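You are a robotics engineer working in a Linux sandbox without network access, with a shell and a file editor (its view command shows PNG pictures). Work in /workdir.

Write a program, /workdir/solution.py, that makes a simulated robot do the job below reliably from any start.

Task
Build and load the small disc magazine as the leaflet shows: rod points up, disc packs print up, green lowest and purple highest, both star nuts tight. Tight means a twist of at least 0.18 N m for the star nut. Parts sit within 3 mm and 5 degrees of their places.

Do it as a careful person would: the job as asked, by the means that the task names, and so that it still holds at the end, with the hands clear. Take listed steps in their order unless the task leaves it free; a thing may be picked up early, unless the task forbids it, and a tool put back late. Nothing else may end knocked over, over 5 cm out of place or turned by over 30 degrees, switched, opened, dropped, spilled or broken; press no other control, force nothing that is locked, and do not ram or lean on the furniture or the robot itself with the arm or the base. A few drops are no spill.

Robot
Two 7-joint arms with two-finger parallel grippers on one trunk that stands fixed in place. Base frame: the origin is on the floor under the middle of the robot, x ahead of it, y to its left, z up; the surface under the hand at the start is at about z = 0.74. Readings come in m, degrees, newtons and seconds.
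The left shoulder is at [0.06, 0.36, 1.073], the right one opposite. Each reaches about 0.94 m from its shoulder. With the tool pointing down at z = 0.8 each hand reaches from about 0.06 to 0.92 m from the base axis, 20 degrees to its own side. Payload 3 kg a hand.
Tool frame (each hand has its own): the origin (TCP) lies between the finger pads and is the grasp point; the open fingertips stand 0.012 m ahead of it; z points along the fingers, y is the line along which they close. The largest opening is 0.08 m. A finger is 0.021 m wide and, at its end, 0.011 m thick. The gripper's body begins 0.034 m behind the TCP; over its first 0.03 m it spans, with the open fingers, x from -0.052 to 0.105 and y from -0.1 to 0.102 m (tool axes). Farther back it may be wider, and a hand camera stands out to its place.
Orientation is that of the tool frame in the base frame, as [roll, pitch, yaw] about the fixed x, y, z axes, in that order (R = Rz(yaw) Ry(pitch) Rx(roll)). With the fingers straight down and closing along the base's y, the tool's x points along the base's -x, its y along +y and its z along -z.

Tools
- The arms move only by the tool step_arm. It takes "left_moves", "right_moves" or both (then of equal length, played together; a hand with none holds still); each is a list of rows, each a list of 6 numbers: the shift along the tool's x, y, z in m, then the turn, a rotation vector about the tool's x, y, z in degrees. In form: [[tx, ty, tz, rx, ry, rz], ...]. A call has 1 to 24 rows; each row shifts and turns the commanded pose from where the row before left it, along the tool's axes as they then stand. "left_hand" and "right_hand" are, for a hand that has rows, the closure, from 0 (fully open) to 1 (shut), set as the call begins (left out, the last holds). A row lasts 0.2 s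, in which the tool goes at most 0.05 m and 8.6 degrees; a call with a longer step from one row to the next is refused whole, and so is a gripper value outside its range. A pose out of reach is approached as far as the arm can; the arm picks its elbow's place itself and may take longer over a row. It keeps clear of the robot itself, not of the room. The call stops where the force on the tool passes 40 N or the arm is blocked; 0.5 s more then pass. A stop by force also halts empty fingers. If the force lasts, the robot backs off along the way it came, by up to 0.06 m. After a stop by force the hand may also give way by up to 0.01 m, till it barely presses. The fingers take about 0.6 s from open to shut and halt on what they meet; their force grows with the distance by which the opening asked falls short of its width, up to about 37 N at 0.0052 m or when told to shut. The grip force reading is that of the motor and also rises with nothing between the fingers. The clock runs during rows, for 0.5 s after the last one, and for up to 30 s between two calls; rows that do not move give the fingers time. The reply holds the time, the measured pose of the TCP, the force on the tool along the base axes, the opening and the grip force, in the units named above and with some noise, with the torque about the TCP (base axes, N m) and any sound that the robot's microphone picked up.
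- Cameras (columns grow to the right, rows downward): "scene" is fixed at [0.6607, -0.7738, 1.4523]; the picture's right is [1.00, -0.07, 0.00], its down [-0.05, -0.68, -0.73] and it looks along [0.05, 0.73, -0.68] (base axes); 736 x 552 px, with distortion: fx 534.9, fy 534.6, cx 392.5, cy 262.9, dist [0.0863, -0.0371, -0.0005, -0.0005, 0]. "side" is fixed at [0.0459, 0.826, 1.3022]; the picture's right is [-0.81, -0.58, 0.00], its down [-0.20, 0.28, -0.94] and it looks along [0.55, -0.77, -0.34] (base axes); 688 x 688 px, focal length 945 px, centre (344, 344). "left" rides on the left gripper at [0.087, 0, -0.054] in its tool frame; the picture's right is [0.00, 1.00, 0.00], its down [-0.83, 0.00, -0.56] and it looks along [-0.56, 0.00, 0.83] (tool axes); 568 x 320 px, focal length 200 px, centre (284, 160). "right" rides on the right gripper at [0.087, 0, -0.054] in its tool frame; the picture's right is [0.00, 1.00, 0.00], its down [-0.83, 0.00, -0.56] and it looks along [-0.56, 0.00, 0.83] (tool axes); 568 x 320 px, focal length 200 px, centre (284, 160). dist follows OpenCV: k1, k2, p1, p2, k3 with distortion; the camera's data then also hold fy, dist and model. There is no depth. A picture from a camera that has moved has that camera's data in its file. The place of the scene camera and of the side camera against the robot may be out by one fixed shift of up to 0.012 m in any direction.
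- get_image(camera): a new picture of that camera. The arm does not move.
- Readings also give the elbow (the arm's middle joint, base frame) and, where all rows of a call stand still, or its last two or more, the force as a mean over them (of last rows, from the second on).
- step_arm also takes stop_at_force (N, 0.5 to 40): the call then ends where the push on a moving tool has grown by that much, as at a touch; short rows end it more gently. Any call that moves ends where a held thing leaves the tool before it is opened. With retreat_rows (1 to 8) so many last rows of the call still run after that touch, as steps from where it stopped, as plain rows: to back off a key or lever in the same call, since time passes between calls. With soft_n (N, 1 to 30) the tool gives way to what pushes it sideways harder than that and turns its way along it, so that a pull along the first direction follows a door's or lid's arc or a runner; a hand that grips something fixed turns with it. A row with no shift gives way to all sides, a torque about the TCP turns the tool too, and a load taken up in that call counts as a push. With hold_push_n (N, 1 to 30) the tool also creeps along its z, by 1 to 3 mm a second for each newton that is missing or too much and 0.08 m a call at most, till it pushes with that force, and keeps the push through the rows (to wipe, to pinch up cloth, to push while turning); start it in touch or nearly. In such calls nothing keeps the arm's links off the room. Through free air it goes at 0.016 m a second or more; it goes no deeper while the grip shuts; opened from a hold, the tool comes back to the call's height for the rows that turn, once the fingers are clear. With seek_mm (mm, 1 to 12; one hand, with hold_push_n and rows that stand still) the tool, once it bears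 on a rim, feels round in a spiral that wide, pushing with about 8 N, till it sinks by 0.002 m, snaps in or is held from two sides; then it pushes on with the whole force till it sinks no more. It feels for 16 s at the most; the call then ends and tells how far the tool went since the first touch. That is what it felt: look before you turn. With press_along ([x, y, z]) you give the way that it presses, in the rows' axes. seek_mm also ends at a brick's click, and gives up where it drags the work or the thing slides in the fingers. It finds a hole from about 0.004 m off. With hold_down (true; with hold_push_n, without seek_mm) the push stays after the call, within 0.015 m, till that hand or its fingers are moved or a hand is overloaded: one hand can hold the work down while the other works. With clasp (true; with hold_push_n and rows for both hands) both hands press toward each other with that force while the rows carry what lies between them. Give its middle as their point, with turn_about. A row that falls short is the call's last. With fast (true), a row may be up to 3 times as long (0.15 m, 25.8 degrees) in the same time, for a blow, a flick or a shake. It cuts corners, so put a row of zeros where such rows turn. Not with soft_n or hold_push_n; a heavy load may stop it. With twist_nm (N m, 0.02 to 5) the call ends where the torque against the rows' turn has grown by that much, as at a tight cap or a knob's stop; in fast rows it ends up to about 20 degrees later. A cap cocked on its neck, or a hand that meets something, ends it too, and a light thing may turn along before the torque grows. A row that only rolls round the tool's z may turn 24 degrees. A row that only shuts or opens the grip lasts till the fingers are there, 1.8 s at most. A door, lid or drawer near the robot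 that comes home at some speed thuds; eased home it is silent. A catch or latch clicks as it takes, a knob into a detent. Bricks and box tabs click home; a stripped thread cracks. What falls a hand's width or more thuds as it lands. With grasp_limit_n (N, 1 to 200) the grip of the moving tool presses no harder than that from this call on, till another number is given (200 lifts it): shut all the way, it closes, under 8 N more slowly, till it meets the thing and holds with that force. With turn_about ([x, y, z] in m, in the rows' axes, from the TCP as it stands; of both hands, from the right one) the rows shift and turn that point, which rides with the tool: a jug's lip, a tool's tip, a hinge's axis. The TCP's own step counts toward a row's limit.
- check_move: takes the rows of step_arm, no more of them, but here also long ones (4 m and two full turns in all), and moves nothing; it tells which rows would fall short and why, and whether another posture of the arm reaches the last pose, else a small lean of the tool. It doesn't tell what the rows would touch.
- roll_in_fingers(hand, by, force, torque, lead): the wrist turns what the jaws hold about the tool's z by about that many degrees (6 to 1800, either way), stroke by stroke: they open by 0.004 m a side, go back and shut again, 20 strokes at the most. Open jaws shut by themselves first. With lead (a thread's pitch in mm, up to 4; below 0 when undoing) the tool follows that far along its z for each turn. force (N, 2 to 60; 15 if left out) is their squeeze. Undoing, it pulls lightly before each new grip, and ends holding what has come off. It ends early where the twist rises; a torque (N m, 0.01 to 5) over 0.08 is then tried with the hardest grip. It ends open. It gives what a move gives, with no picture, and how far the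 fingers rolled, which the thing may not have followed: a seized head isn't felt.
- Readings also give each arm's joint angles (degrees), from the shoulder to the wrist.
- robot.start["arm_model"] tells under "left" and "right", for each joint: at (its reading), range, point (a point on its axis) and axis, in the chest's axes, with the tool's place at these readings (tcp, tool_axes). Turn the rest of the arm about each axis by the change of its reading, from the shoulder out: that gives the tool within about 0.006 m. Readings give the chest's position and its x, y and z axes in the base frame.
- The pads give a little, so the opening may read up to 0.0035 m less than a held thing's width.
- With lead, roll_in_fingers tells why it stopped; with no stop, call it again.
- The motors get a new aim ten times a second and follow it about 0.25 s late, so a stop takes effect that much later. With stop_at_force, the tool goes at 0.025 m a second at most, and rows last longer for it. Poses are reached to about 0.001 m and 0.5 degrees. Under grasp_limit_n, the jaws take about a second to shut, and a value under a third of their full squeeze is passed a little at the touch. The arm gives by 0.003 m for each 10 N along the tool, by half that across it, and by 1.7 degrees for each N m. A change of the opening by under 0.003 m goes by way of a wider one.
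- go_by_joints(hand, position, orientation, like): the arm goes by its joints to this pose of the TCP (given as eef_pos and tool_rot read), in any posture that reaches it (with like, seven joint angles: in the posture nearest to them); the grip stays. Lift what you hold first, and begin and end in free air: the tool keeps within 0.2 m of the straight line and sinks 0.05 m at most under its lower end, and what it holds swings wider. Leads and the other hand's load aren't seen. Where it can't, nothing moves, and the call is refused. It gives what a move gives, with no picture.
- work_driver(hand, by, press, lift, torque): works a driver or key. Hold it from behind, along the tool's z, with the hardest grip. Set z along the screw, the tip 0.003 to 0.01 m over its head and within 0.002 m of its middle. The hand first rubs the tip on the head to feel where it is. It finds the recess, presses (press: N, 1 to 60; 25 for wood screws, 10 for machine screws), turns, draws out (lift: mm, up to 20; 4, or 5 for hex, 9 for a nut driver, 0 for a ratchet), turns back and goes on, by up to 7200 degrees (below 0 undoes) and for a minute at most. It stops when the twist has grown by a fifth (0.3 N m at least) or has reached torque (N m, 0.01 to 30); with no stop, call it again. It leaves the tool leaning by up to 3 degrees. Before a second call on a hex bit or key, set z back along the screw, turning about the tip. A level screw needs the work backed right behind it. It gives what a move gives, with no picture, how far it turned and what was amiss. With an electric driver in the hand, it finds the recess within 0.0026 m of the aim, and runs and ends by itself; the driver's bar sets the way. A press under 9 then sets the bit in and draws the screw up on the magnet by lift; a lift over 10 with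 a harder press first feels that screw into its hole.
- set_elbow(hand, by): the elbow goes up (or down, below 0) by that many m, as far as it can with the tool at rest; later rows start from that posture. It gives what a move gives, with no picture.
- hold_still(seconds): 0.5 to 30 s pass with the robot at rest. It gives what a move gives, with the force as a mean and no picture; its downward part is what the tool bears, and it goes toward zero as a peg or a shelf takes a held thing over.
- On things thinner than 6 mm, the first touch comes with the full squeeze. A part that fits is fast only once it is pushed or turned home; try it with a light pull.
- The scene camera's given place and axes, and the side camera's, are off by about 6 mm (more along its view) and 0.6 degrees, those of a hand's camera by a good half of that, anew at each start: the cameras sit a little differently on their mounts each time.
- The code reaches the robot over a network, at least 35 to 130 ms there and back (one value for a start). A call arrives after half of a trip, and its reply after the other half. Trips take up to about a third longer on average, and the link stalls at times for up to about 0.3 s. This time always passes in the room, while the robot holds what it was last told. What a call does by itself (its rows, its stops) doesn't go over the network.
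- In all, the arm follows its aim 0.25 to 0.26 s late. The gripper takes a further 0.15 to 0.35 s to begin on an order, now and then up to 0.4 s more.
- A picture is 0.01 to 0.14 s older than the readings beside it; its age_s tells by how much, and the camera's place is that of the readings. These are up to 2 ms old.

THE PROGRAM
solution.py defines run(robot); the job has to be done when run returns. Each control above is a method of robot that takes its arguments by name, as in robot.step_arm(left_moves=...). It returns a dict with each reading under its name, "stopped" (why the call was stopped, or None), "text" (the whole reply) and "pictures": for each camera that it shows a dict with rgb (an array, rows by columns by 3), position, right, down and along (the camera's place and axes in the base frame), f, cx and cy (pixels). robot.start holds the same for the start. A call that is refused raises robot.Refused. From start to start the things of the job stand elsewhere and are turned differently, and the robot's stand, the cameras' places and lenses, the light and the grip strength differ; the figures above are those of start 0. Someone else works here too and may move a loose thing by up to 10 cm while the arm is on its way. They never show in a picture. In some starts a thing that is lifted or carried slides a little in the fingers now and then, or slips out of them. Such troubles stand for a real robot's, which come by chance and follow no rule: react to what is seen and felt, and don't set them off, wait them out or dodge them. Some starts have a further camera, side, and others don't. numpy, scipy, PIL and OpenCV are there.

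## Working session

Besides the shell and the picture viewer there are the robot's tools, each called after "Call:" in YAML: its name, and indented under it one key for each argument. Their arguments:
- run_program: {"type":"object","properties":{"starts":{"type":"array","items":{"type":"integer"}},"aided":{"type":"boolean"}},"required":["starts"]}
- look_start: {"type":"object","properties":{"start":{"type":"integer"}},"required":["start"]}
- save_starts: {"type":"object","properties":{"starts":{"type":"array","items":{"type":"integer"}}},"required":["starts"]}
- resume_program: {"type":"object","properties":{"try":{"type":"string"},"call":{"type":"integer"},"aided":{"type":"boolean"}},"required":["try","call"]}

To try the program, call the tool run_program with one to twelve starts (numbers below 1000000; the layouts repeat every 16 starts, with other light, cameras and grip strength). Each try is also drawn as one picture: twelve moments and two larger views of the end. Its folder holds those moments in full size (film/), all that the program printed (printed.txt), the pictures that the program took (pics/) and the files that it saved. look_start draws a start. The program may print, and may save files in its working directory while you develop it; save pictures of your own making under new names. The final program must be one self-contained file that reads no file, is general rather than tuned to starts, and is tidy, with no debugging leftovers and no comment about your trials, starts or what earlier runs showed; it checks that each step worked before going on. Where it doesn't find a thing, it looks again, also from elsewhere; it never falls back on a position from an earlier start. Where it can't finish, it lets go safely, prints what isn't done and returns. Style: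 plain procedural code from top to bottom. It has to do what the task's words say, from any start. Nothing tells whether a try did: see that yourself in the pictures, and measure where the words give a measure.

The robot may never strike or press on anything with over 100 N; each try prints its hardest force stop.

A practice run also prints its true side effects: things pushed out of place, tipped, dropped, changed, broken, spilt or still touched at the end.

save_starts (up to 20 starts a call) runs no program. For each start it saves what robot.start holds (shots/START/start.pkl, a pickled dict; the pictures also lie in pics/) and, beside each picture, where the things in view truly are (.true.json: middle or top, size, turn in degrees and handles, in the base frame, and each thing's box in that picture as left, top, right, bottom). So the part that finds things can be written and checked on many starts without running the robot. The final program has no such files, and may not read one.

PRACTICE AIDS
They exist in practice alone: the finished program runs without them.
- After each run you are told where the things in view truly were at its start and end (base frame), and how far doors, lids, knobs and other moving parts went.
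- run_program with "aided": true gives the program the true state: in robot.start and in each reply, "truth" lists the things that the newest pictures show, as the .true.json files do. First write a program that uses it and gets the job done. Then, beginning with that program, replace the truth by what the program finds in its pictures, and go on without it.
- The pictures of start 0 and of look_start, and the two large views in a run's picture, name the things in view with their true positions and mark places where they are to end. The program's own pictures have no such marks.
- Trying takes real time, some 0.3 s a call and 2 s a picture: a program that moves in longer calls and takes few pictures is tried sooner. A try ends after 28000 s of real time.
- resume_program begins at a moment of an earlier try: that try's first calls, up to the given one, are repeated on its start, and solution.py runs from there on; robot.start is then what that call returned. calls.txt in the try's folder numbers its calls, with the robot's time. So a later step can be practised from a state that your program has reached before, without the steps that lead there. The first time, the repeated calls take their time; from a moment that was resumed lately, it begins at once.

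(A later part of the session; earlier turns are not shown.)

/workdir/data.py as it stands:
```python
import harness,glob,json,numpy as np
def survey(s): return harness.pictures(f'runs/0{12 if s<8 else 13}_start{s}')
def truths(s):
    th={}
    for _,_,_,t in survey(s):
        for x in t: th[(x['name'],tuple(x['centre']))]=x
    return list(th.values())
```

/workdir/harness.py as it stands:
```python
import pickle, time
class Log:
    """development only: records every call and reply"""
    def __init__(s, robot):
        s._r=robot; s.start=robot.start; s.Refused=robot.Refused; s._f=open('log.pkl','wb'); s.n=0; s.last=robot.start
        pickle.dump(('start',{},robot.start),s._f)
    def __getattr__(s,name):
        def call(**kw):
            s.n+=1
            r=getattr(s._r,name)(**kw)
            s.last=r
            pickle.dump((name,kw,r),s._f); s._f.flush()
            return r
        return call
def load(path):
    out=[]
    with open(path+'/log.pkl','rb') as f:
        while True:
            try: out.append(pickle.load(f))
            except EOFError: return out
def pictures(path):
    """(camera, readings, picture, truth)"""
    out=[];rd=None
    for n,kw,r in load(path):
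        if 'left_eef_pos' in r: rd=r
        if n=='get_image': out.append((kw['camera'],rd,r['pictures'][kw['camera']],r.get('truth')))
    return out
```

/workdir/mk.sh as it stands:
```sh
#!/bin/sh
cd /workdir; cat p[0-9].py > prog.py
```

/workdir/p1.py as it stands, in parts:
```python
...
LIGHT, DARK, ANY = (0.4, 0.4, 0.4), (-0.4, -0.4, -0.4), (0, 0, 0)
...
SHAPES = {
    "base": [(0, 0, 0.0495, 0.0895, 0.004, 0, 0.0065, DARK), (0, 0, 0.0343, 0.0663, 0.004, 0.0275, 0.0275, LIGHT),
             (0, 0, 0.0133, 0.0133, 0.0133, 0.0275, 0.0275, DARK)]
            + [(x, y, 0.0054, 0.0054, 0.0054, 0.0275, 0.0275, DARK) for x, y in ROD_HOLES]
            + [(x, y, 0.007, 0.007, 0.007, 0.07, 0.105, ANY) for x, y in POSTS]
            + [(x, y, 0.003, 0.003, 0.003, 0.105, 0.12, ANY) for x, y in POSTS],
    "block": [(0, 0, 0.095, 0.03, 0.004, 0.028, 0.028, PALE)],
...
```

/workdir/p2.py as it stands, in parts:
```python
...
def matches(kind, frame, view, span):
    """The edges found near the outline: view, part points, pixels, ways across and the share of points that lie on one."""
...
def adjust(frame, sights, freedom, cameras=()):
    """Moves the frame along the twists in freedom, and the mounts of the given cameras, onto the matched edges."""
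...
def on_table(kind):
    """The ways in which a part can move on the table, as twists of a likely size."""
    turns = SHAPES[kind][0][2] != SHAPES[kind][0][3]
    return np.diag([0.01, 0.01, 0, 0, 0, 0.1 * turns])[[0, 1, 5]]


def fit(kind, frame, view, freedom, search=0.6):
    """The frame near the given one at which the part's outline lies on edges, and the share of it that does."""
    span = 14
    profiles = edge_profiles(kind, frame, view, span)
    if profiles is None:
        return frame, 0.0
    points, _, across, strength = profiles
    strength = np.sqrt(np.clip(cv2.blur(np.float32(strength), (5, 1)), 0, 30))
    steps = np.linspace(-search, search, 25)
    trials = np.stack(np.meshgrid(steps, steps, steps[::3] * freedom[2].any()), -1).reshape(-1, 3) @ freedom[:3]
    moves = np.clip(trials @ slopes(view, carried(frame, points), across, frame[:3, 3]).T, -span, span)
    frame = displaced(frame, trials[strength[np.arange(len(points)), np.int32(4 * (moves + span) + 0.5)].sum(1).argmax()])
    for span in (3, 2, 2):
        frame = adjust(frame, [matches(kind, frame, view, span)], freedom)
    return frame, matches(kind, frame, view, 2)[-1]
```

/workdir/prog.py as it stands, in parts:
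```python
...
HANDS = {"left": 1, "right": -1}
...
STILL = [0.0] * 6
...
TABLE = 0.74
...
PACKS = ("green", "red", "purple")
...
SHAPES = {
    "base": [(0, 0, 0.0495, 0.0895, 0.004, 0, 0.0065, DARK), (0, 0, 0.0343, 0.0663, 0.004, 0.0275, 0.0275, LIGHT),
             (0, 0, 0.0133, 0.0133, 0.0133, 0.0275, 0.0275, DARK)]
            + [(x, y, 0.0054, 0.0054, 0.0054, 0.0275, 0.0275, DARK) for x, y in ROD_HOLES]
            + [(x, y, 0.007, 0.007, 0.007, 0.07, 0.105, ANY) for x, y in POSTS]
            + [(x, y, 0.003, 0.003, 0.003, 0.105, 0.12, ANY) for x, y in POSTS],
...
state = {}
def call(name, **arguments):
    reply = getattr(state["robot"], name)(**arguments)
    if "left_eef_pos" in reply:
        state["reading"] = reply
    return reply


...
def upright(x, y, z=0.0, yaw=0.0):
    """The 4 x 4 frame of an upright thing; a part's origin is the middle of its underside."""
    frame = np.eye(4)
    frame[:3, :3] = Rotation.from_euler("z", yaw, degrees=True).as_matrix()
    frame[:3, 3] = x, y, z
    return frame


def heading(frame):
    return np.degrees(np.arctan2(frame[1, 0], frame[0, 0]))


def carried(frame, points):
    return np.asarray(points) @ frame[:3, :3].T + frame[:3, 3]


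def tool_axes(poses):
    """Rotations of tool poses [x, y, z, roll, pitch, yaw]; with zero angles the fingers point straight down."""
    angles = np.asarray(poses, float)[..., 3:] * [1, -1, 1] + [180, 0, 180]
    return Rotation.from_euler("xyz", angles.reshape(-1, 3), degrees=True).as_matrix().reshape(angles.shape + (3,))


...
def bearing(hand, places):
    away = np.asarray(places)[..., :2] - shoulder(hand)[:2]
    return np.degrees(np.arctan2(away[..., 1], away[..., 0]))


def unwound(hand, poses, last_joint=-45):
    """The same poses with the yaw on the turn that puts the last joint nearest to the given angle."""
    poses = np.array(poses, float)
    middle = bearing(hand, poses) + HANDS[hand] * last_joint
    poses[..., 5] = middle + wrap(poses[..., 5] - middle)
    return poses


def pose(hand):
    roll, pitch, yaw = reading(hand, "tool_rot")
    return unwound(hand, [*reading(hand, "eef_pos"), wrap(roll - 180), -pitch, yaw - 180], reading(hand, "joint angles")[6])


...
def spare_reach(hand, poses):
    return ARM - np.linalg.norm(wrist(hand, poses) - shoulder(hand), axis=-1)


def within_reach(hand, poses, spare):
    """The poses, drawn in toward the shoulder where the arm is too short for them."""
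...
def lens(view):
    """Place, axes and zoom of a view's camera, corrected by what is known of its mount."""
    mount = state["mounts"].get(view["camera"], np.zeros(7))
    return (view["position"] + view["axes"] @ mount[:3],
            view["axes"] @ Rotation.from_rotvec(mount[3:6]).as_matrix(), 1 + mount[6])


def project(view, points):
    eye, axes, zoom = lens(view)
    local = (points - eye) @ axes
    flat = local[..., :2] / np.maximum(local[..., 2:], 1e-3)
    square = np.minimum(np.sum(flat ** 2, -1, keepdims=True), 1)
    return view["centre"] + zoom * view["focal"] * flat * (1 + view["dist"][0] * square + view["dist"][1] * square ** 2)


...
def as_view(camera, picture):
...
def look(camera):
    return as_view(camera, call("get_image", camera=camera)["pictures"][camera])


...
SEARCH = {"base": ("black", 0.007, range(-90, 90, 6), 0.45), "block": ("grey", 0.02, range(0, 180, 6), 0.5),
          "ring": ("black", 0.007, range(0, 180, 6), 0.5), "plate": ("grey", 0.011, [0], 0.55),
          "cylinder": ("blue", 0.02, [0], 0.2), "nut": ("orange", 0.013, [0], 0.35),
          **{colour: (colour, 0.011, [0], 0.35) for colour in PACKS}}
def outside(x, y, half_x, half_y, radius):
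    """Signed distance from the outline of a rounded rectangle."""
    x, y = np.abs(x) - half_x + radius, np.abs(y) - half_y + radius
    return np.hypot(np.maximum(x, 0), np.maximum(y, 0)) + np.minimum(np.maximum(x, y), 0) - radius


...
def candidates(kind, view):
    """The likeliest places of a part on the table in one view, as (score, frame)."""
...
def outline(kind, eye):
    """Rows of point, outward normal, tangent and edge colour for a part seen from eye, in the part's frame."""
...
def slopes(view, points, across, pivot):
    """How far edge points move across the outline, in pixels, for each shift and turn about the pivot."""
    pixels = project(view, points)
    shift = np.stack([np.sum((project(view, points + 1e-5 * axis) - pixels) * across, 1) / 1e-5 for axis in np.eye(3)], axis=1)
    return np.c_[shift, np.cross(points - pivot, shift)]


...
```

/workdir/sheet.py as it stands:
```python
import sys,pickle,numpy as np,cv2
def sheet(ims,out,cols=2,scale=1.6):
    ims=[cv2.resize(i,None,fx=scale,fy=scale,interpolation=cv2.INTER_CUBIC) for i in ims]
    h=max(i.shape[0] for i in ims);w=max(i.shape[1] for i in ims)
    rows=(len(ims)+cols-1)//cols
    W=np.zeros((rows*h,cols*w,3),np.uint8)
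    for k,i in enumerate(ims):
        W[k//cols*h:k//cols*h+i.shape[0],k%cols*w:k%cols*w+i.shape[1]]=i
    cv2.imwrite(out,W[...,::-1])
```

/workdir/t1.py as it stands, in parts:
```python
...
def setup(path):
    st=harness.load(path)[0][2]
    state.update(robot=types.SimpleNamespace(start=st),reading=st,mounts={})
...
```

```bash
cd /workdir; python - <<'EOF'
s=open('p2.py').read()
s=s.replace("""    strength = np.sqrt(np.clip(cv2.blur(np.float32(strength), (5, 1)), 0, 30))
""","""    strength = np.sqrt(np.clip(cv2.blur(np.float32(strength), (5, 1)), 0, 30))
    strength[:, [0, -1]] = 0
""")
open('p2.py','w').write(s)
EOF
cat > p3.py <<'EOF'


# ---------------------------------------------------------------- moving

TRAVEL_HEIGHT = 0.93


def rows_along(way):
    axes = tool_axes(way)
    shifts = np.einsum("nij,ni->nj", axes[:-1], np.diff(way[:, :3], axis=0))
    turns = Rotation.from_matrix(axes[:-1].transpose(0, 2, 1) @ axes[1:]).as_rotvec(degrees=True)
    return np.c_[shifts, turns].tolist()


def move(hand, goal, step=0.04, rest=2, **options):
    """Moves the tool along a line, bent inward where that would be out of reach. False if the move was stopped."""
    way = np.linspace(pose(hand), unwound(hand, goal), 60)
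    way[1:-1] = within_reach(hand, way[1:-1], min(0.02, *spare_reach(hand, way[[0, -1]])) - 0.002)
    change = np.diff(way, axis=0)
    effort = np.maximum(np.linalg.norm(change[:, :3], axis=1) / step, np.abs(change[:, 3:]).sum(1) / 8)
    effort = np.r_[0, np.cumsum(effort + 1e-9)]
    marks = np.linspace(0, effort[-1], int(effort[-1]) + 2)
    rows = rows_along(np.column_stack([np.interp(marks, effort, column) for column in way.T])) + [STILL] * rest
    for first in range(0, len(rows), 24):
        if call("step_arm", **{hand + "_moves": rows[first:first + 24]}, **options)["stopped"]:
            return False
    return True


def at_height(tool, z):
    return np.r_[tool[:2], z, tool[3:]]


def park(hand):
    goal = np.array([0.5, 0.42 * HANDS[hand], 1.05, 0, 0, 0])
    if np.linalg.norm(pose(hand)[:3] - goal[:3]) > 0.03:
        if pose(hand)[2] < TRAVEL_HEIGHT - 0.01:
            move(hand, at_height(pose(hand), TRAVEL_HEIGHT), rest=0)
        move(hand, goal, rest=0)


def travel(hand, goal, **options):
    """Goes over everything on the table to a pose that is at least as high; the other hand makes way."""
    other = "left" if hand == "right" else "right"
    if HANDS[other] * (pose(other)[1] - goal[1]) < 0.45 or HANDS[other] * pose(other)[1] < 0.25:
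        park(other)
    if pose(hand)[2] < min(goal[2], TRAVEL_HEIGHT) - 0.035:
        move(hand, at_height(pose(hand), min(goal[2], TRAVEL_HEIGHT)), rest=0)
    return move(hand, goal, **options)


def look_from(hand, goal):
    travel(hand, within_reach(hand, goal, 0.02), **{hand + "_hand": 0.0})
    return look(hand)
EOF
cat > p4.py <<'EOF'


# ---------------------------------------------------------------- knowing where things are

LOOSE = ("block", "ring", *PACKS, "plate", "cylinder", "nut 1", "nut 2")


def kind_of(name):
    return name.split()[0]


def covers(name, frame, point):
    x, y, _ = carried(np.linalg.inv(frame), point)
    return outside(x, y, *SHAPES[kind_of(name)][0][2:5]) < 0.006


def best_find(name, views):
    """Where the views show a part that is not one of the things already known, or None."""
    kind, finds = kind_of(name), []
    for view in views:
        for score, frame in candidates(kind, view)[:4]:
            frame, support = fit(kind, frame, view, on_table(kind), 1.0)
            taken = any(covers(other, place, frame[:3, 3]) for other, place in state["things"].items() if other != name)
            if support > 0.5 and score + support > SEARCH[kind][3] + 0.85 and not taken:
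                finds.append((score + support - np.linalg.norm(frame[:2, 3] - view["position"][:2]) / 2, frame))
    return max(finds, key=lambda find: find[0])[1] if finds else None


def survey():
    stops = (("left", 0.40), ("left", 0.12), ("right", -0.44), ("right", -0.16))
    return [look_from(hand, [0.64, y, 1.03, 0, 2, 0]) for hand, y in stops]


def calibrate():
    """Looks at the base from several sides with both hands, and so finds its place and the mounts of both cameras."""
    base, views = state["things"]["base"], []
    for hand, side in HANDS.items():
        for turn, pitch, z in ((60, 0, 0.92), (0, -20, 0.93), (-15, 0, 0.9), (-90, 0, 0.9), (-170, 20, 0.92)):
            goal = np.array([*base[:2, 3], z, 0, pitch, bearing(hand, base[:3, 3]) + side * turn])
            goal[:2] -= tool_axes(goal)[:2, 2] * (z - TABLE - 0.03)
            views.append(look_from(hand, goal))
    state["mounts"] = {hand: np.zeros(7) for hand in HANDS}
    fits = [fit("base", base, view, on_table("base"), 1.5) for view in views]
    sights = [matches("base", frame, view, 2) for (frame, support), view in zip(fits, views) if support > 0.45]
    if not sights:
        raise RuntimeError("the base could not be measured")
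    for _ in range(4):
        base = adjust(base, sights, on_table("base"), tuple(HANDS))
        sights = [matches("base", base, view, 2) for view in views]
    if np.median([sight[-1] for sight in sights]) < 0.55:
        raise RuntimeError("the pictures of the base do not agree")
    state["things"]["base"] = base
    print("base", base[:3, 3].round(4), round(heading(base), 2), [round(float(sight[-1]), 2) for sight in sights], {k: (v * 1000).round(1) for k, v in state["mounts"].items()})
EOF
./mk.sh
cat > solution.py <<'EOF'
import sys; sys.path.insert(0,'/workdir')
from harness import Log
from prog import *
def run(robot):
    np.set_printoptions(suppress=True,linewidth=200)
    robot=Log(robot);state.update(robot=robot,reading=robot.start,mounts={},things={})
    views=survey()
    state['things']['base']=best_find('base',views)
    calibrate()
    for v in views:
        for k in [k for k in v if isinstance(k,float)]:del v[k]
    for n in LOOSE:
        f=best_find(n,views)
        if f is None:print('missing',n)
        else:state['things'][n]=f
    for n in ('block','ring','green','plate','cylinder','nut 1'):
        if n not in state['things']:continue
        f=state['things'][n];h='left' if f[1,3]>0 else 'right'
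        for turn in (0,-90):
            g=np.array([*f[:2,3],.92,0,0,bearing(h,f[:3,3])+HANDS[h]*turn])
            look_from(h,g)
            g=within_reach(h,g,.02)
            far=min(np.hypot(*(g[:2]-state['things'][k][:2,3])) for k in('base','block') if k in state['things'])
            if far>.2:
                move(h,at_height(g,.81));look(h)
EOF
```

```text
(no output)
```

Call:
run_program:
  starts: [9,4,11,18]
  aided: true

```text
start 9: the program ran to its end; ended at 129 s after 71 calls; force stops 0; side effects: none; picture: runs/014_start9/film.png
truly, at the start (base frame, m): lift cylinder middle [0.693, 0.234, 0.764], turned 72.0 degrees; lift plate middle [0.594, -0.036, 0.747], turned 134.0 degrees; guide rod middle [0.763, 0.144, 0.801], turned -108.0 degrees; guide rod middle [0.749, 0.1, 0.801], turned -108.0 degrees; guide rod middle [0.735, 0.056, 0.801], turned -108.0 degrees; guide rod middle [0.721, 0.013, 0.801], turned -108.0 degrees; fine disc pack middle [0.675, -0.268, 0.747], turned -133.0 degrees; medium disc pack middle [0.801, -0.396, 0.747], turned -76.0 degrees; coarse disc pack middle [0.74, -0.529, 0.747], turned 22.0 degrees; ring plate middle [0.858, -0.166, 0.745], turned 118.0 degrees; star nut middle [0.892, -0.414, 0.749], turned 178.0 degrees; star nut middle [0.589, -0.543, 0.749], turned -34.0 degrees; rod block middle [0.742, 0.078, 0.754], turned -108.0 degrees
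truly, at the end (base frame, m): lift cylinder middle [0.693, 0.234, 0.764], turned 72.0 degrees; lift plate middle [0.594, -0.036, 0.747], turned 134.0 degrees; guide rod middle [0.763, 0.144, 0.801], turned -108.0 degrees; guide rod middle [0.749, 0.1, 0.801], turned -108.0 degrees; guide rod middle [0.735, 0.056, 0.801], turned -108.0 degrees; guide rod middle [0.721, 0.013, 0.801], turned -108.0 degrees; fine disc pack middle [0.675, -0.268, 0.747], turned -133.0 degrees; medium disc pack middle [0.801, -0.396, 0.747], turned -76.0 degrees; coarse disc pack middle [0.74, -0.529, 0.747], turned 22.0 degrees; ring plate middle [0.858, -0.166, 0.745], turned 118.0 degrees; star nut middle [0.892, -0.414, 0.749], turned 178.0 degrees; star nut middle [0.589, -0.543, 0.749], turned -34.0 degrees
base [ 0.7295 -0.13    0.74  ] -0.54 [0.84, 0.78, 0.86, 0.9, 0.91, 0.88, 0.75, 0.84, 0.88, 0.91] {'left': array([ 0.4,  2.5, -0.1, -0.9, -4.2, 11.8, -0.3]), 'right': array([-1.1,  1.1,  1. , -4.4, -4. , -0.8,  4.9])}

start 4: the program ran to its end; ended at 135 s after 73 calls; force stops 0; side effects: none; picture: runs/014_start4/film.png
truly, at the start (base frame, m): lift cylinder middle [0.599, -0.017, 0.764], turned 139.0 degrees; lift plate middle [0.805, 0.005, 0.747], turned 128.0 degrees; guide rod middle [0.702, 0.355, 0.801], turned -82.0 degrees; guide rod middle [0.709, 0.309, 0.801], turned -82.0 degrees; guide rod middle [0.716, 0.264, 0.801], turned -82.0 degrees; guide rod middle [0.722, 0.218, 0.801], turned -82.0 degrees; fine disc pack middle [0.648, -0.104, 0.747], turned 100.0 degrees; medium disc pack middle [0.654, 0.125, 0.747], turned 71.0 degrees; coarse disc pack middle [0.627, -0.232, 0.747], turned -11.0 degrees; ring plate middle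 [0.806, -0.177, 0.745], turned 101.0 degrees; star nut middle [0.9, 0.094, 0.749], turned 54.0 degrees; star nut middle [0.797, 0.079, 0.749], turned -143.0 degrees; rod block middle [0.712, 0.286, 0.754], turned -82.0 degrees
truly, at the end (base frame, m): lift cylinder middle [0.599, -0.017, 0.764], turned 139.0 degrees; lift plate middle [0.805, 0.005, 0.747], turned 128.0 degrees; guide rod middle [0.702, 0.355, 0.801], turned -82.0 degrees; guide rod middle [0.709, 0.309, 0.801], turned -82.0 degrees; guide rod middle [0.716, 0.264, 0.801], turned -82.0 degrees; guide rod middle [0.722, 0.218, 0.801], turned -82.0 degrees; fine disc pack middle [0.648, -0.104, 0.747], turned 100.0 degrees; medium disc pack middle [0.654, 0.125, 0.747], turned 71.0 degrees; coarse disc pack middle [0.627, -0.232, 0.747], turned -11.0 degrees; ring plate middle [0.806, -0.177, 0.745], turned 101.0 degrees; star nut middle [0.9, 0.094, 0.749], turned 54.0 degrees; star nut middle [0.797, 0.079, 0.749], turned -143.0 degrees; rod block middle [0.712, 0.286, 0.754], turned -82.0 degrees; leaflet middle [1.077, 0.03, 0.873], turned -98.0 degrees
base [0.7296 0.0696 0.74  ] 0.38 [0.84, 0.72, 0.84, 0.87, 0.87, 0.7, 0.71, 0.82, 0.84, 0.86] {'left': array([-1.1,  7. , -1.5, -1. , 10.4, -4.4, -2.7]), 'right': array([ 0.1, -2. ,  3.2,  7.5,  4.3, -8.4, -5.9])}

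start 11: the program ran to its end; ended at 131 s after 74 calls; force stops 0; side effects: none; picture: runs/014_start11/film.png
truly, at the start (base frame, m): lift cylinder middle [0.638, 0.148, 0.764], turned 107.0 degrees; lift plate middle [0.599, 0.285, 0.747], turned -155.0 degrees; guide rod middle [0.827, 0.272, 0.801], turned -120.0 degrees; guide rod middle [0.804, 0.232, 0.801], turned -120.0 degrees; guide rod middle [0.781, 0.192, 0.801], turned -120.0 degrees; guide rod middle [0.758, 0.152, 0.801], turned -120.0 degrees; fine disc pack middle [0.862, -0.334, 0.747], turned -34.0 degrees; medium disc pack middle [0.753, -0.118, 0.747], turned 8.0 degrees; coarse disc pack middle [0.598, -0.009, 0.747], turned -39.0 degrees; ring plate middle [0.886, -0.111, 0.745], turned 61.0 degrees; star nut middle [0.807, 0.06, 0.749], turned -164.0 degrees; star nut middle [0.88, 0.062, 0.749], turned -149.0 degrees; rod block middle [0.793, 0.212, 0.754], turned -120.0 degrees
truly, at the end (base frame, m): lift cylinder middle [0.638, 0.148, 0.764], turned 107.0 degrees; lift plate middle [0.599, 0.285, 0.747], turned -155.0 degrees; guide rod middle [0.827, 0.272, 0.801], turned -120.0 degrees; guide rod middle [0.804, 0.232, 0.801], turned -120.0 degrees; guide rod middle [0.781, 0.192, 0.801], turned -120.0 degrees; guide rod middle [0.758, 0.152, 0.801], turned -120.0 degrees; fine disc pack middle [0.846, -0.277, 0.747], turned -33.0 degrees; medium disc pack middle [0.753, -0.118, 0.747], turned 8.0 degrees; coarse disc pack middle [0.598, -0.009, 0.747], turned -39.0 degrees; ring plate middle [0.886, -0.111, 0.745], turned 61.0 degrees; star nut middle [0.807, 0.06, 0.749], turned -164.0 degrees; star nut middle [0.88, 0.062, 0.749], turned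 -149.0 degrees; rod block middle [0.793, 0.212, 0.754], turned -120.0 degrees; leaflet middle [1.084, 0.055, 0.873], turned -94.0 degrees
base [0.7298 0.0201 0.74  ] 0.1 [0.84, 0.73, 0.87, 0.86, 0.9, 0.86, 0.76, 0.89, 0.88, 0.87] {'left': array([ 1.3, -0.9, -7.7, -3.4,  3. , -7.8, -6. ]), 'right': array([-2.2, -1.8,  4.6,  2.3, -6.2, -8.9, -2.3])}

start 18: the program ran to its end; ended at 132 s after 75 calls; force stops 0; side effects: none; picture: runs/014_start18/film.png
truly, at the start (base frame, m): lift cylinder middle [0.564, 0.291, 0.764], turned 27.0 degrees; lift plate middle [0.689, 0.35, 0.747], turned 100.0 degrees; guide rod middle [0.797, 0.382, 0.801], turned -84.0 degrees; guide rod middle [0.802, 0.336, 0.801], turned -84.0 degrees; guide rod middle [0.806, 0.29, 0.801], turned -84.0 degrees; guide rod middle [0.811, 0.244, 0.801], turned -84.0 degrees; fine disc pack middle [0.667, -0.045, 0.747], turned -142.0 degrees; medium disc pack middle [0.644, 0.115, 0.747], turned -62.0 degrees; coarse disc pack middle [0.861, -0.24, 0.747], turned -141.0 degrees; ring plate middle [0.657, -0.346, 0.745], turned -109.0 degrees; star nut middle [0.716, 0.248, 0.749], turned 51.0 degrees; star nut middle [0.603, 0.044, 0.749], turned 131.0 degrees; rod block middle [0.804, 0.313, 0.754], turned -84.0 degrees
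truly, at the end (base frame, m): lift cylinder middle [0.564, 0.291, 0.764], turned 27.0 degrees; lift plate middle [0.689, 0.35, 0.747], turned 100.0 degrees; guide rod middle [0.797, 0.382, 0.801], turned -84.0 degrees; guide rod middle [0.802, 0.336, 0.801], turned -84.0 degrees; guide rod middle [0.806, 0.29, 0.801], turned -84.0 degrees; guide rod middle [0.811, 0.244, 0.801], turned -84.0 degrees; fine disc pack middle [0.667, -0.045, 0.747], turned -142.0 degrees; medium disc pack middle [0.644, 0.115, 0.747], turned -62.0 degrees; coarse disc pack middle [0.861, -0.24, 0.747], turned -141.0 degrees; ring plate middle [0.721, -0.307, 0.745], turned -109.0 degrees; star nut middle [0.716, 0.248, 0.749], turned 51.0 degrees; star nut middle [0.603, 0.044, 0.749], turned 131.0 degrees; rod block middle [0.804, 0.313, 0.754], turned -84.0 degrees; leaflet middle [1.019, 0.113, 0.873], turned -81.0 degrees
base [0.73   0.0694 0.74  ] 0.12 [0.88, 0.75, 0.89, 0.86, 0.91, 0.87, 0.74, 0.87, 0.86, 0.9] {'left': array([ 1.1, -0.6,  6.8,  6.9,  5.6, -1.4,  3. ]), 'right': array([ 0.1, -2.2, -0.3, -4.6,  2.9, -3.2,  1.8])}
```

```bash
cd /workdir; cat > t3.py <<'EOF'
from t1 import *
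import prog,collections,pickle
np.set_printoptions(suppress=True,linewidth=200)
def load(path):
    setup(path);V=[]
    for c,rd,p,t in harness.pictures(path):
        state['reading']=rd;v=as_view(c,p);v['truth']=t;v['rd']=rd;V.append(v)
    return V
def cal(views,base):
    state["mounts"] = {hand: np.zeros(7) for hand in HANDS}
    fits = [fit("base", base, view, on_table("base"), 1.5) for view in views]
    views=[v for v,f in zip(views,fits) if f[1]>.45]
    sights = [matches("base", f[0], view, 2) for f, view in zip([f for f in fits if f[1]>.45], views)]
    for _ in range(4):
        base = adjust(base, sights, on_table("base"), tuple(HANDS))
        sights = [matches("base", base, view, 2) for view in views]
    return base,sights
if __name__=='__main__':
  for s,y in((9,-.13),(4,.07),(11,.02),(18,.07)):
    V=load(f'runs/014_start{s}')
    for sel in (V[4:14],V[:14],V):
        b,S=cal(sel,upright(.731,y+.001,TABLE))
        r=[np.sum((f-project(v,carried(b,P)))*a,1) for v,P,f,a,_ in S]
        print(s,len(S),b[:2,3].round(4),round(heading(b),2),'res',round(np.median(np.abs(np.concatenate(r))),3),{k:(v*1000).round(1) for k,v in state['mounts'].items()})
    # residual by feature
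    out=collections.defaultdict(list)
    for (v,P,f,a,_),rr in zip(S,r):
        g=slopes(v,carried(b,P),a,b[:3,3])[:,:3];mm=rr/np.linalg.norm(g,axis=1)*1000
        for p,m,px in zip(P,mm,rr):
            z=round(p[2],4)
            key='plate%.4f'%z+('x' if abs(p[0])>.049 else 'y') if z<.01 else ('bore' if np.hypot(*p[:2])<.015 else 'hole' if abs(p[0])<.03 and abs(p[1])<.04 else 'block'+('x' if abs(p[0])>.034 else 'y')) if z<.03 else 'post' if z<.1049 else 'sh' if z<.1051 else 'stud'
            out[key].append((m,px))
    print('   ',{k:(np.median(v,0).round(2).tolist(),round(1.48*float(np.median(np.abs(np.array(v)[:,1]-np.median(np.array(v)[:,1])))),2)) for k,v in sorted(out.items())})
EOF
python t3.py
```

```text
9 10 [ 0.7295 -0.13  ] -0.54 res 0.303 {'left': array([ 0.4,  2.5, -0.2, -0.9, -4.3, 11.9, -0.2]), 'right': array([-1.2,  1.2,  1. , -4.4, -4. , -0.7,  5. ])}
9 14 [ 0.7296 -0.1299] -0.04 res 0.299 {'left': array([-0.2,  2.5,  0.5, -1.3, -0.5,  4.7, -3.9]), 'right': array([-2.1,  0.9,  1.9, -5.8,  1.8, -7.5, -0.2])}
9 26 [ 0.7295 -0.1299] -0.04 res 0.283 {'left': array([-0.3,  2.7,  0.2, -0.4, -0.5,  4.3, -3.2]), 'right': array([-2. ,  1.1,  1.6, -5.1,  1.3, -7.8,  0.5])}
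    {'blockx': ([-0.2, -0.17], 0.35), 'blocky': ([-0.1, -0.08], 0.31), 'bore': ([0.02, 0.02], 0.45), 'hole': ([-0.06, -0.04], 0.49), 'plate0.0000x': ([-0.05, -0.04], 0.27), 'plate0.0000y': ([-0.13, -0.1], 0.29), 'plate0.0065x': ([0.48, 0.34], 0.4), 'plate0.0065y': ([0.28, 0.26], 0.3), 'post': ([-0.08, -0.08], 0.33), 'sh': ([-0.17, -0.19], 0.66), 'stud': ([-0.44, -0.58], 0.9)}
4 8 [0.7298 0.0694] 0.65 res 0.361 {'left': array([-0.5,  7.4, -3. ,  1.4,  9.3, -9.4,  0.8]), 'right': array([ -0.3,  -2.3,   2.3,   6.2,   5.9, -12.1,  -1.6])}
4 12 [0.7297 0.0693] 0.03 res 0.351 {'left': array([ 0.1,  6.8, -4.6, -1.5,  4.5, -1.8,  8. ]), 'right': array([ 0.7, -2.3,  2.5,  6.1, -0.3, -1.9, -2.6])}
4 26 [0.7295 0.0696] 0.03 res 0.328 {'left': array([-0.5,  6.9, -1.5, -1.3,  7.3, -1.2, -3.7]), 'right': array([ 0.8, -1.9,  2.6,  7.2,  0.1, -2.1, -3.2])}
    {'blockx': ([-0.14, -0.12], 0.36), 'blocky': ([-0.03, -0.02], 0.44), 'bore': ([-0.02, -0.02], 0.63), 'hole': ([-0.07, -0.06], 0.56), 'plate0.0000x': ([-0.18, -0.14], 0.35), 'plate0.0000y': ([-0.23, -0.19], 0.28), 'plate0.0065x': ([0.33, 0.3], 0.45), 'plate0.0065y': ([0.31, 0.24], 0.53), 'post': ([-0.05, -0.06], 0.48), 'sh': ([-0.21, -0.29], 0.78), 'stud': ([-0.4, -0.54], 0.88)}
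11 8 [0.7298 0.0199] 0.17 res 0.344 {'left': array([ 0.8, -0.7, -9.3, -2.4,  5.4, -9. ,  0.8]), 'right': array([-2.3, -1.9,  4. ,  1.6, -5.5, -9.9,  0.4])}
11 12 [0.7298 0.0199] 0.01 res 0.354 {'left': array([ 1.6, -0. , -8.7,  0.7,  1.2, -5.9, -2.3]), 'right': array([-2.2, -1.8,  4.1,  2. , -6.6, -8. , -0.4])}
11 22 [0.7298 0.02  ] -0.05 res 0.352 {'left': array([ 1.8, -0.3, -9.4, -1.3,  0.3, -4.9, -0.1]), 'right': array([-1.9, -1.7,  4.6,  2.2, -8.2, -7.3, -3.9])}
    {'blockx': ([-0.27, -0.21], 0.36), 'blocky': ([0.02, 0.02], 0.48), 'bore': ([-0.17, -0.12], 0.58), 'hole': ([-0.16, -0.12], 0.6), 'plate0.0000x': ([-0.33, -0.21], 0.33), 'plate0.0000y': ([-0.03, -0.02], 0.31), 'plate0.0065x': ([0.44, 0.35], 0.41), 'plate0.0065y': ([0.34, 0.28], 0.4), 'post': ([-0.07, -0.07], 0.49), 'sh': ([-0.24, -0.27], 0.66), 'stud': ([-0.3, -0.38], 0.85)}
18 9 [0.7301 0.0693] 0.14 res 0.331 {'left': array([ 0.4, -0.4,  6. ,  7.6,  8. , -1.5,  7.2]), 'right': array([ 0.1, -2.2, -0.5, -4.7,  3. , -3.1,  3.3])}
18 13 [0.7301 0.0693] 0.01 res 0.31 {'left': array([ 1.2, -0.5,  7. ,  7.4,  4.1,  0.8,  1.4]), 'right': array([ 0.2, -2. , -0.2, -3.9,  2.4, -1.7,  1.1])}
18 27 [0.7301 0.0694] 0.03 res 0.298 {'left': array([ 1.2, -0.2,  6.6,  8. ,  4. ,  0. ,  1.5]), 'right': array([ 0.4, -2.3,  0.6, -5.5,  1.3, -2.2, -2.6])}
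    {'blockx': ([-0.31, -0.27], 0.32), 'blocky': ([-0.17, -0.14], 0.33), 'bore': ([0.2, 0.15], 0.54), 'hole': ([0.16, 0.12], 0.57), 'plate0.0000x': ([-0.03, -0.02], 0.26), 'plate0.0000y': ([-0.08, -0.06], 0.24), 'plate0.0065x': ([0.45, 0.36], 0.3), 'plate0.0065y': ([0.36, 0.31], 0.26), 'post': ([-0.07, -0.07], 0.29), 'sh': ([-0.13, -0.16], 0.5), 'stud': ([-0.15, -0.2], 0.62)}
```

```bash
cd /workdir; cat > t4.py <<'EOF'
from t3 import *
import sys
runs=[(9,-.13),(4,.07),(11,.02),(18,.07)]
cols={};blocks=[]
for s,y in runs:
    V=load(f'runs/014_start{s}');b,S=cal(V,upright(.731,y+.001,TABLE))
    A=[];D=[];R=[]
    for v,P,f,a,_ in S:
        X=carried(b,P);px=project(v,X);eye,axes,_=lens(v);se=slopes(v,X,a,eye)
        m=np.c_[-se[:,:3]@axes,-se[:,3:]@axes]
        A.append(np.c_[slopes(v,X,a,b[:3,3])[:,[0,1,5]],m*(v['camera']=='left'),m*(v['camera']=='right'),np.sum((px-v['centre'])*a,1)]*1e-3)
        R.append(np.sum((f-px)*a,1))
        for p,g in zip(P,se[:,:3]*1e-3):
            z=round(p[2],4);d={};sg=np.sign(p)
            if z<.01:
                n='plate'+('T' if z else 'F');ax=0 if abs(p[0])>SHAPES['base'][0][2]-1e-4 else 1
                d['plate'+'xy'[ax]]=g[ax]*sg[ax]
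                d[n+'z']=g[2]
            elif z<.03:
                if np.hypot(*p[:2])<.015:d['borer']=g[:2]@p[:2]/np.hypot(*p[:2]);d['borez']=g[2]
                elif abs(p[0])<.03 and abs(p[1])<.04:
                    q=p[:2]-sg[:2]*np.abs(ROD_HOLES[0]);d['holer']=g[:2]@q/np.hypot(*q);d['holez']=g[2];d['holex']=g[0]*sg[0];d['holey']=g[1]*sg[1]
                else:
                    ax=0 if abs(p[0])>SHAPES['base'][1][2]-1e-4 else 1;d['block'+'xy'[ax]]=g[ax]*sg[ax];d['blockz']=g[2]
            else:
                q=p[:2]-[0,sg[1]*POSTS[1][1]];r=np.hypot(*q);d['posty']=g[1]*sg[1]
                d['postr' if r>.005 else 'studr']=g[:2]@q/r
                if r>.005 and abs(z-SHAPES['base'][7][6])<1e-4:d['shz']=g[2]
                if r<.005 and abs(z-SHAPES['base'][9][6])<1e-4:d['studz']=g[2]
            for k in d:cols.setdefault(k,len(cols))
            D.append(d)
    blocks.append((np.vstack(A),D,np.concatenate(R),b,{k:v.copy() for k,v in state['mounts'].items()}))
n=16*len(runs);M=[];R=[]
for i,(A,D,r,b,mo) in enumerate(blocks):
    m=np.zeros((len(r),n+len(cols)));m[:,16*i:16*i+16]=A
    for j,d in enumerate(D):
        for k,v in d.items():m[j,n+cols[k]]=v
    M.append(m);R.append(r)
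M=np.vstack(M);R=np.concatenate(R);x=np.zeros(M.shape[1])
for it in range(20):
    w=1/(.15+(R-M@x)**2);H=(M.T*w)@M+np.eye(len(x))*.01;x=np.linalg.solve(H,(M.T*w)@R)
sd=np.sqrt(np.diag(np.linalg.inv(H)))
print('res',np.median(abs(R)),np.median(abs(R-M@x)))
print({k:(round(float(x[n+i]),2),round(float(sd[n+i]),2)) for k,i in cols.items()})
for i,(A,D,r,b,mo) in enumerate(blocks):print((b[:2,3]*1000+x[16*i:16*i+2]).round(2),x[16*i+2:16*i+16].round(1),'zoom',[round(float(v[6]*1000+x[16*i+15]),1) for v in mo.values()])
EOF
python t4.py
```

```text
res 0.31262520390502124 0.266478460683901
{'platex': (0.2, 0.01), 'plateFz': (0.5, 0.03), 'plateTz': (0.51, 0.04), 'platey': (0.24, 0.01), 'blockx': (-0.22, 0.01), 'blockz': (-0.35, 0.03), 'blocky': (-0.11, 0.01), 'holer': (-0.05, 0.01), 'holez': (-0.85, 0.03), 'holex': (-0.06, 0.01), 'holey': (0.04, 0.01), 'borer': (0.0, 0.01), 'borez': (-1.01, 0.04), 'posty': (-0.02, 0.01), 'postr': (-0.07, 0.01), 'shz': (-0.01, 0.03), 'studr': (-0.34, 0.01), 'studz': (0.56, 0.04)}
[ 729.54 -129.9 ] [ 0.1 -0.  -0.   0.   0.5  0.  -0.1 -0.   0.1 -0.2  0.7 -0.   0.   0.6] zoom [-2.5, 1.2]
[729.51  69.61] [ 0.6 -0.2  0.1 -0.1  0.6  0.8  0.2  0.2  0.1 -0.2  0.5 -0.5 -0.1  0.5] zoom [-3.1, -2.6]
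[729.74  19.9 ] [-0.2  0.   0.2 -0.3  0.9 -0.   0.2  0.1  0.2 -0.4  0.9 -0.4 -0.3  1. ] zoom [0.9, -2.9]
[730.12  69.39] [-0.  -0.1  0.1 -0.   0.5  0.7  0.1  0.1  0.2 -0.   1.  -0.3  0.3 -0.1] zoom [1.4, -2.7]
```

```bash
cd /workdir; python - <<'EOF'
s=open('p1.py').read()
s=s.replace("""[(0, 0, 0.0495, 0.0895, 0.004, 0, 0.0065, DARK), (0, 0, 0.0343, 0.0663, 0.004, 0.0275, 0.0275, LIGHT),
             (0, 0, 0.0133, 0.0133, 0.0133, 0.0275, 0.0275, DARK)]""","""[(0, 0, 0.0497, 0.0897, 0.004, 0.0005, 0.007, DARK), (0, 0, 0.0341, 0.0662, 0.004, 0.0272, 0.0272, LIGHT),
             (0, 0, 0.0133, 0.0133, 0.0133, 0.0265, 0.0265, DARK)]""")
s=s.replace("0.0054, 0.0054, 0.0054, 0.0275, 0.0275","0.0054, 0.0054, 0.0054, 0.0267, 0.0267").replace("0.003, 0.003, 0.003, 0.105, 0.12, ANY","0.0027, 0.0027, 0.0027, 0.105, 0.1205, ANY")
open('p1.py','w').write(s)
EOF
./mk.sh; cat > t5.py <<'EOF'
from t3 import *
for s,y in [(9,-.13),(4,.07),(11,.02),(18,.07)]:
    V=load(f'runs/014_start{s}');b,S=cal(V[:14],upright(.731,y+.001,TABLE))
    print('START',s,b[:2,3].round(4),heading(b).round(2),V[0]['rd']['chest position'],V[0]['rd']['chest axes'][0])
    print('  per view',[((fit('base',b,v,on_table('base'),.2)[0]-b)[:2,3]*1000).round(1).tolist() for v in V[4:14]])
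    seen={}
    for v in V:
        for t in v['truth']:
            k=[k for k,n in NAME.items() if n==t['name']]
            if not k:continue
            k=k[0];F=upright(*t['centre'][:2],TABLE,t['yaw']+(90 if k=='ring' else 0))
            dist=np.linalg.norm(F[:3,3]-v['position']);px=project(v,F[:3,3])
            if dist>.3 or not(60<px[0]<500 and 20<px[1]<230):continue
            G,sup=fit(k,F,v,on_table(k),.5)
            seen.setdefault((k,*t['centre'][:2]),[]).append('%s%d(%.1f %.1f|%d)'%(v['camera'][0],dist*100,*((G-F)[:2,3]*1000),sup*100))
    for k,v in sorted(seen.items()):
        if k[0] not in('red','purple') :print('  ',k[0],' '.join(v[-6:]))
EOF
python t5.py
```

```text
START 9 [ 0.7296 -0.1299] -0.05 [0.0003, 0.0, 1.0731] [1.0, 0.0, 0.0]
  per view [[0.5, 0.0], [0.3, -0.0], [0.4, -0.1], [0.2, 0.3], [0.3, 0.5], [-0.3, -0.1], [-0.1, -0.1], [-0.2, -0.1], [-0.1, 0.1], [-0.3, -0.3]]
   block l25(-0.2 0.4|90) l24(-0.3 0.2|97)
   cylinder l24(0.2 0.4|84) l24(-0.6 0.4|81)
   green l27(-0.8 0.6|82) l29(-0.5 1.3|92) r28(-0.6 0.7|98) r24(-0.2 0.3|98) r24(-0.9 1.4|89)
   nut r24(-0.8 -0.0|74) r15(-1.6 0.2|72) r24(-0.7 -0.4|78) r14(-0.6 -1.0|74)
   plate l25(1.4 -0.8|60) l25(1.5 0.6|60) r26(0.4 -1.4|58) r25(-1.0 -0.6|71) r24(0.1 -1.0|68)
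   ring l27(-1.1 0.5|80) r29(-1.1 0.8|100) r24(-1.4 -0.3|92) r26(-0.5 0.4|100) r25(-1.1 0.7|100)
START 4 [0.7297 0.0694] 0.04 [0.0001, 0.0001, 1.0729] [1.0, 0.0, 0.0]
  per view [[-0.5, 0.4], [-1.0, 0.7], [-0.4, 0.9], [-0.2, 0.9], [-0.3, 0.5], [0.9, -0.6], [0.3, 0.1], [0.2, -0.2], [0.2, -0.3], [0.3, -0.4]]
   block l24(-0.8 0.4|90) l24(-0.5 0.9|96)
   cylinder r27(-0.1 -1.2|80) r27(-1.4 -0.3|75) r26(-0.2 0.4|79) r29(-1.2 1.0|76) r25(-0.5 -0.2|77) r24(-0.9 0.2|85)
   green r25(0.4 -0.1|94) r24(-0.9 0.3|83) l28(-1.3 -0.3|98) r26(-0.2 -0.5|83)
   nut r23(0.1 -1.0|61) r26(0.2 -0.7|72) l25(-0.9 0.6|80) l23(-0.1 0.8|80) l25(-1.2 0.4|76) l26(-0.1 1.0|74)
   nut r27(-0.9 -1.4|74) l29(-2.0 -0.2|85) l26(-0.9 1.0|74)
   plate r25(-1.3 -0.2|63) r27(-0.6 0.1|70) r24(-0.8 -2.1|44) l26(-1.4 0.7|78) l25(-0.3 1.0|74) l28(-1.5 0.8|71)
   ring r25(-0.2 -0.8|99) r14(-0.2 0.3|52) r25(-0.5 -0.2|100) r15(-0.8 -0.6|75)
START 11 [0.7297 0.0199] -0.01 [0.0001, 0.0001, 1.0731] [1.0, 0.0001, 0.0]
  per view [[0.3, 0.3], [0.1, 0.5], [0.2, 0.5], [0.1, 0.7], [0.6, 0.6], [-0.2, -0.2], [0.1, -0.1], [-0.1, -0.2], [-0.2, -0.1], [-0.2, -0.2]]
   block l27(-0.3 0.5|83) l24(-0.6 0.5|90) l24(-0.2 1.0|95) l27(-0.4 0.5|96)
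   cylinder r29(0.3 0.4|75) r28(-0.4 0.5|70) l23(-0.9 2.9|57) l24(0.7 0.1|77) l24(0.1 0.3|77) l29(-1.5 0.5|75)
   green r16(-0.8 0.1|75) r27(-0.9 0.5|100) r18(-1.1 -0.1|80)
   green r25(-0.4 0.3|100)
   nut r27(-1.1 -0.1|65) r27(-0.5 -0.2|87) r24(-0.3 -0.7|68) r27(-0.5 -0.5|70) l25(-0.3 1.0|70) l24(0.2 1.2|70)
   nut r26(-1.4 -0.7|80) l29(-1.4 0.8|78) l25(-0.5 1.2|63)
   plate l24(-1.5 0.6|72) l15(-1.2 0.6|55) l24(0.2 1.9|72) l15(0.0 1.5|51) l25(-1.0 0.2|63)
   ring r28(-0.4 0.5|100) r26(-0.6 0.5|100)
START 18 [0.7301 0.0693] 0.01 [-0.0001, -0.0001, 1.073] [1.0, 0.0, 0.0]
  per view [[-0.2, 0.2], [-0.4, -0.0], [-0.3, 0.3], [-0.4, 0.4], [-0.2, 0.3], [0.1, 0.0], [0.4, -0.0], [0.0, -0.0], [0.1, -0.1], [0.2, -0.2]]
   block l24(-0.1 -0.4|89) l24(0.0 -0.1|96) l28(-0.3 -0.1|89)
   cylinder l24(-0.1 -0.1|79) l15(0.3 -0.1|62) l24(-0.4 0.2|79) l14(-0.6 -0.5|62)
   green r28(-0.0 -0.5|98) r23(-0.2 -0.5|94) r29(-0.4 -1.6|91) r24(0.1 -0.3|100) r24(-0.2 -0.6|100) l28(-0.7 -0.2|100)
   nut r22(0.8 -0.5|61) r27(1.5 -0.4|93) r29(1.5 -0.1|76) r26(0.5 -0.8|78) l25(-0.1 0.1|68) l24(0.4 1.2|61)
   nut r28(-0.7 -1.3|74) l24(0.0 0.3|63) l29(0.3 0.6|80) l28(-0.9 0.4|85) l22(-1.2 0.7|82)
   plate l26(1.0 0.2|62) l25(-1.1 -0.1|75) l24(-0.0 0.6|71) l26(-1.3 -0.1|54)
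   ring r24(0.8 -0.4|100)
   ring r20(-0.2 0.5|100) r27(0.3 -0.4|100) r18(0.4 -0.2|100)
```

```bash
cd /workdir; cat > viz.py <<'EOF'
from prog import *
def overlay(kind,frame,view,size=300,span=2,pad=1.25):
    rows=outline(kind,carried(np.linalg.inv(frame),lens(view)[0]));px=project(view,carried(frame,rows[:,:3]))
    c=(px.min(0)+px.max(0))/2;h=max((px.max(0)-px.min(0)).max()/2*pad,20);k=size/2/h
    M=np.array([[k,0,size/2-k*c[0]],[0,k,size/2-k*c[1]]])
    im=cv2.warpAffine(np.uint8(np.clip(view['rgb']*130/np.exp(view['wood'].mean()),0,255)),M,(size,size),flags=cv2.INTER_CUBIC)
    for p in px@M[:,:2].T+M[:,2]:cv2.circle(im,tuple(np.int32(p*16)),16,(0,255,255),-1,cv2.LINE_AA,4)
    m=matches(kind,frame,view,span)
    for p in m[2]@M[:,:2].T+M[:,2]:cv2.circle(im,tuple(np.int32(p*16)),12,(255,0,255),-1,cv2.LINE_AA,4)
    cv2.putText(im,'%s %.2f'%(kind,m[-1]),(3,14),0,.5,(255,255,0),1)
    return im
EOF
cat > t6.py <<'EOF'
from t3 import *
from viz import overlay
from sheet import sheet
import pickle
ims=[];ALL=[]
for s,y in [(9,-.13),(4,.07),(11,.02),(18,.07)]:
    V=load(f'runs/014_start{s}');b,S=cal(V[:14],upright(.731,y+.001,TABLE))
    for v in V:
        for t in v['truth']:
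            k=[k for k,n in NAME.items() if n==t['name']]
            if not k:continue
            k=k[0];F=upright(*t['centre'][:2],TABLE,t['yaw']+(90 if k=='ring' else 0))
            dist=np.linalg.norm(F[:3,3]-v['position']);px=project(v,F[:3,3])
            if dist>.26 or not(100<px[0]<470 and 30<px[1]<230):continue
            G,sup=fit(k,F,v,on_table(k),.5)
            ALL.append((k,dist,overlay(k,G,v)))
for k,n in(('plate',4),('nut',4),('cylinder',4),('ring',2),('green',2),('block',2)):
    ims+=[a[2] for a in sorted([a for a in ALL if a[0]==k],key=lambda a:a[1])[:n]]
sheet(ims,'v/a.png',6,1)
EOF
python t6.py
```

```text
(no output)
```

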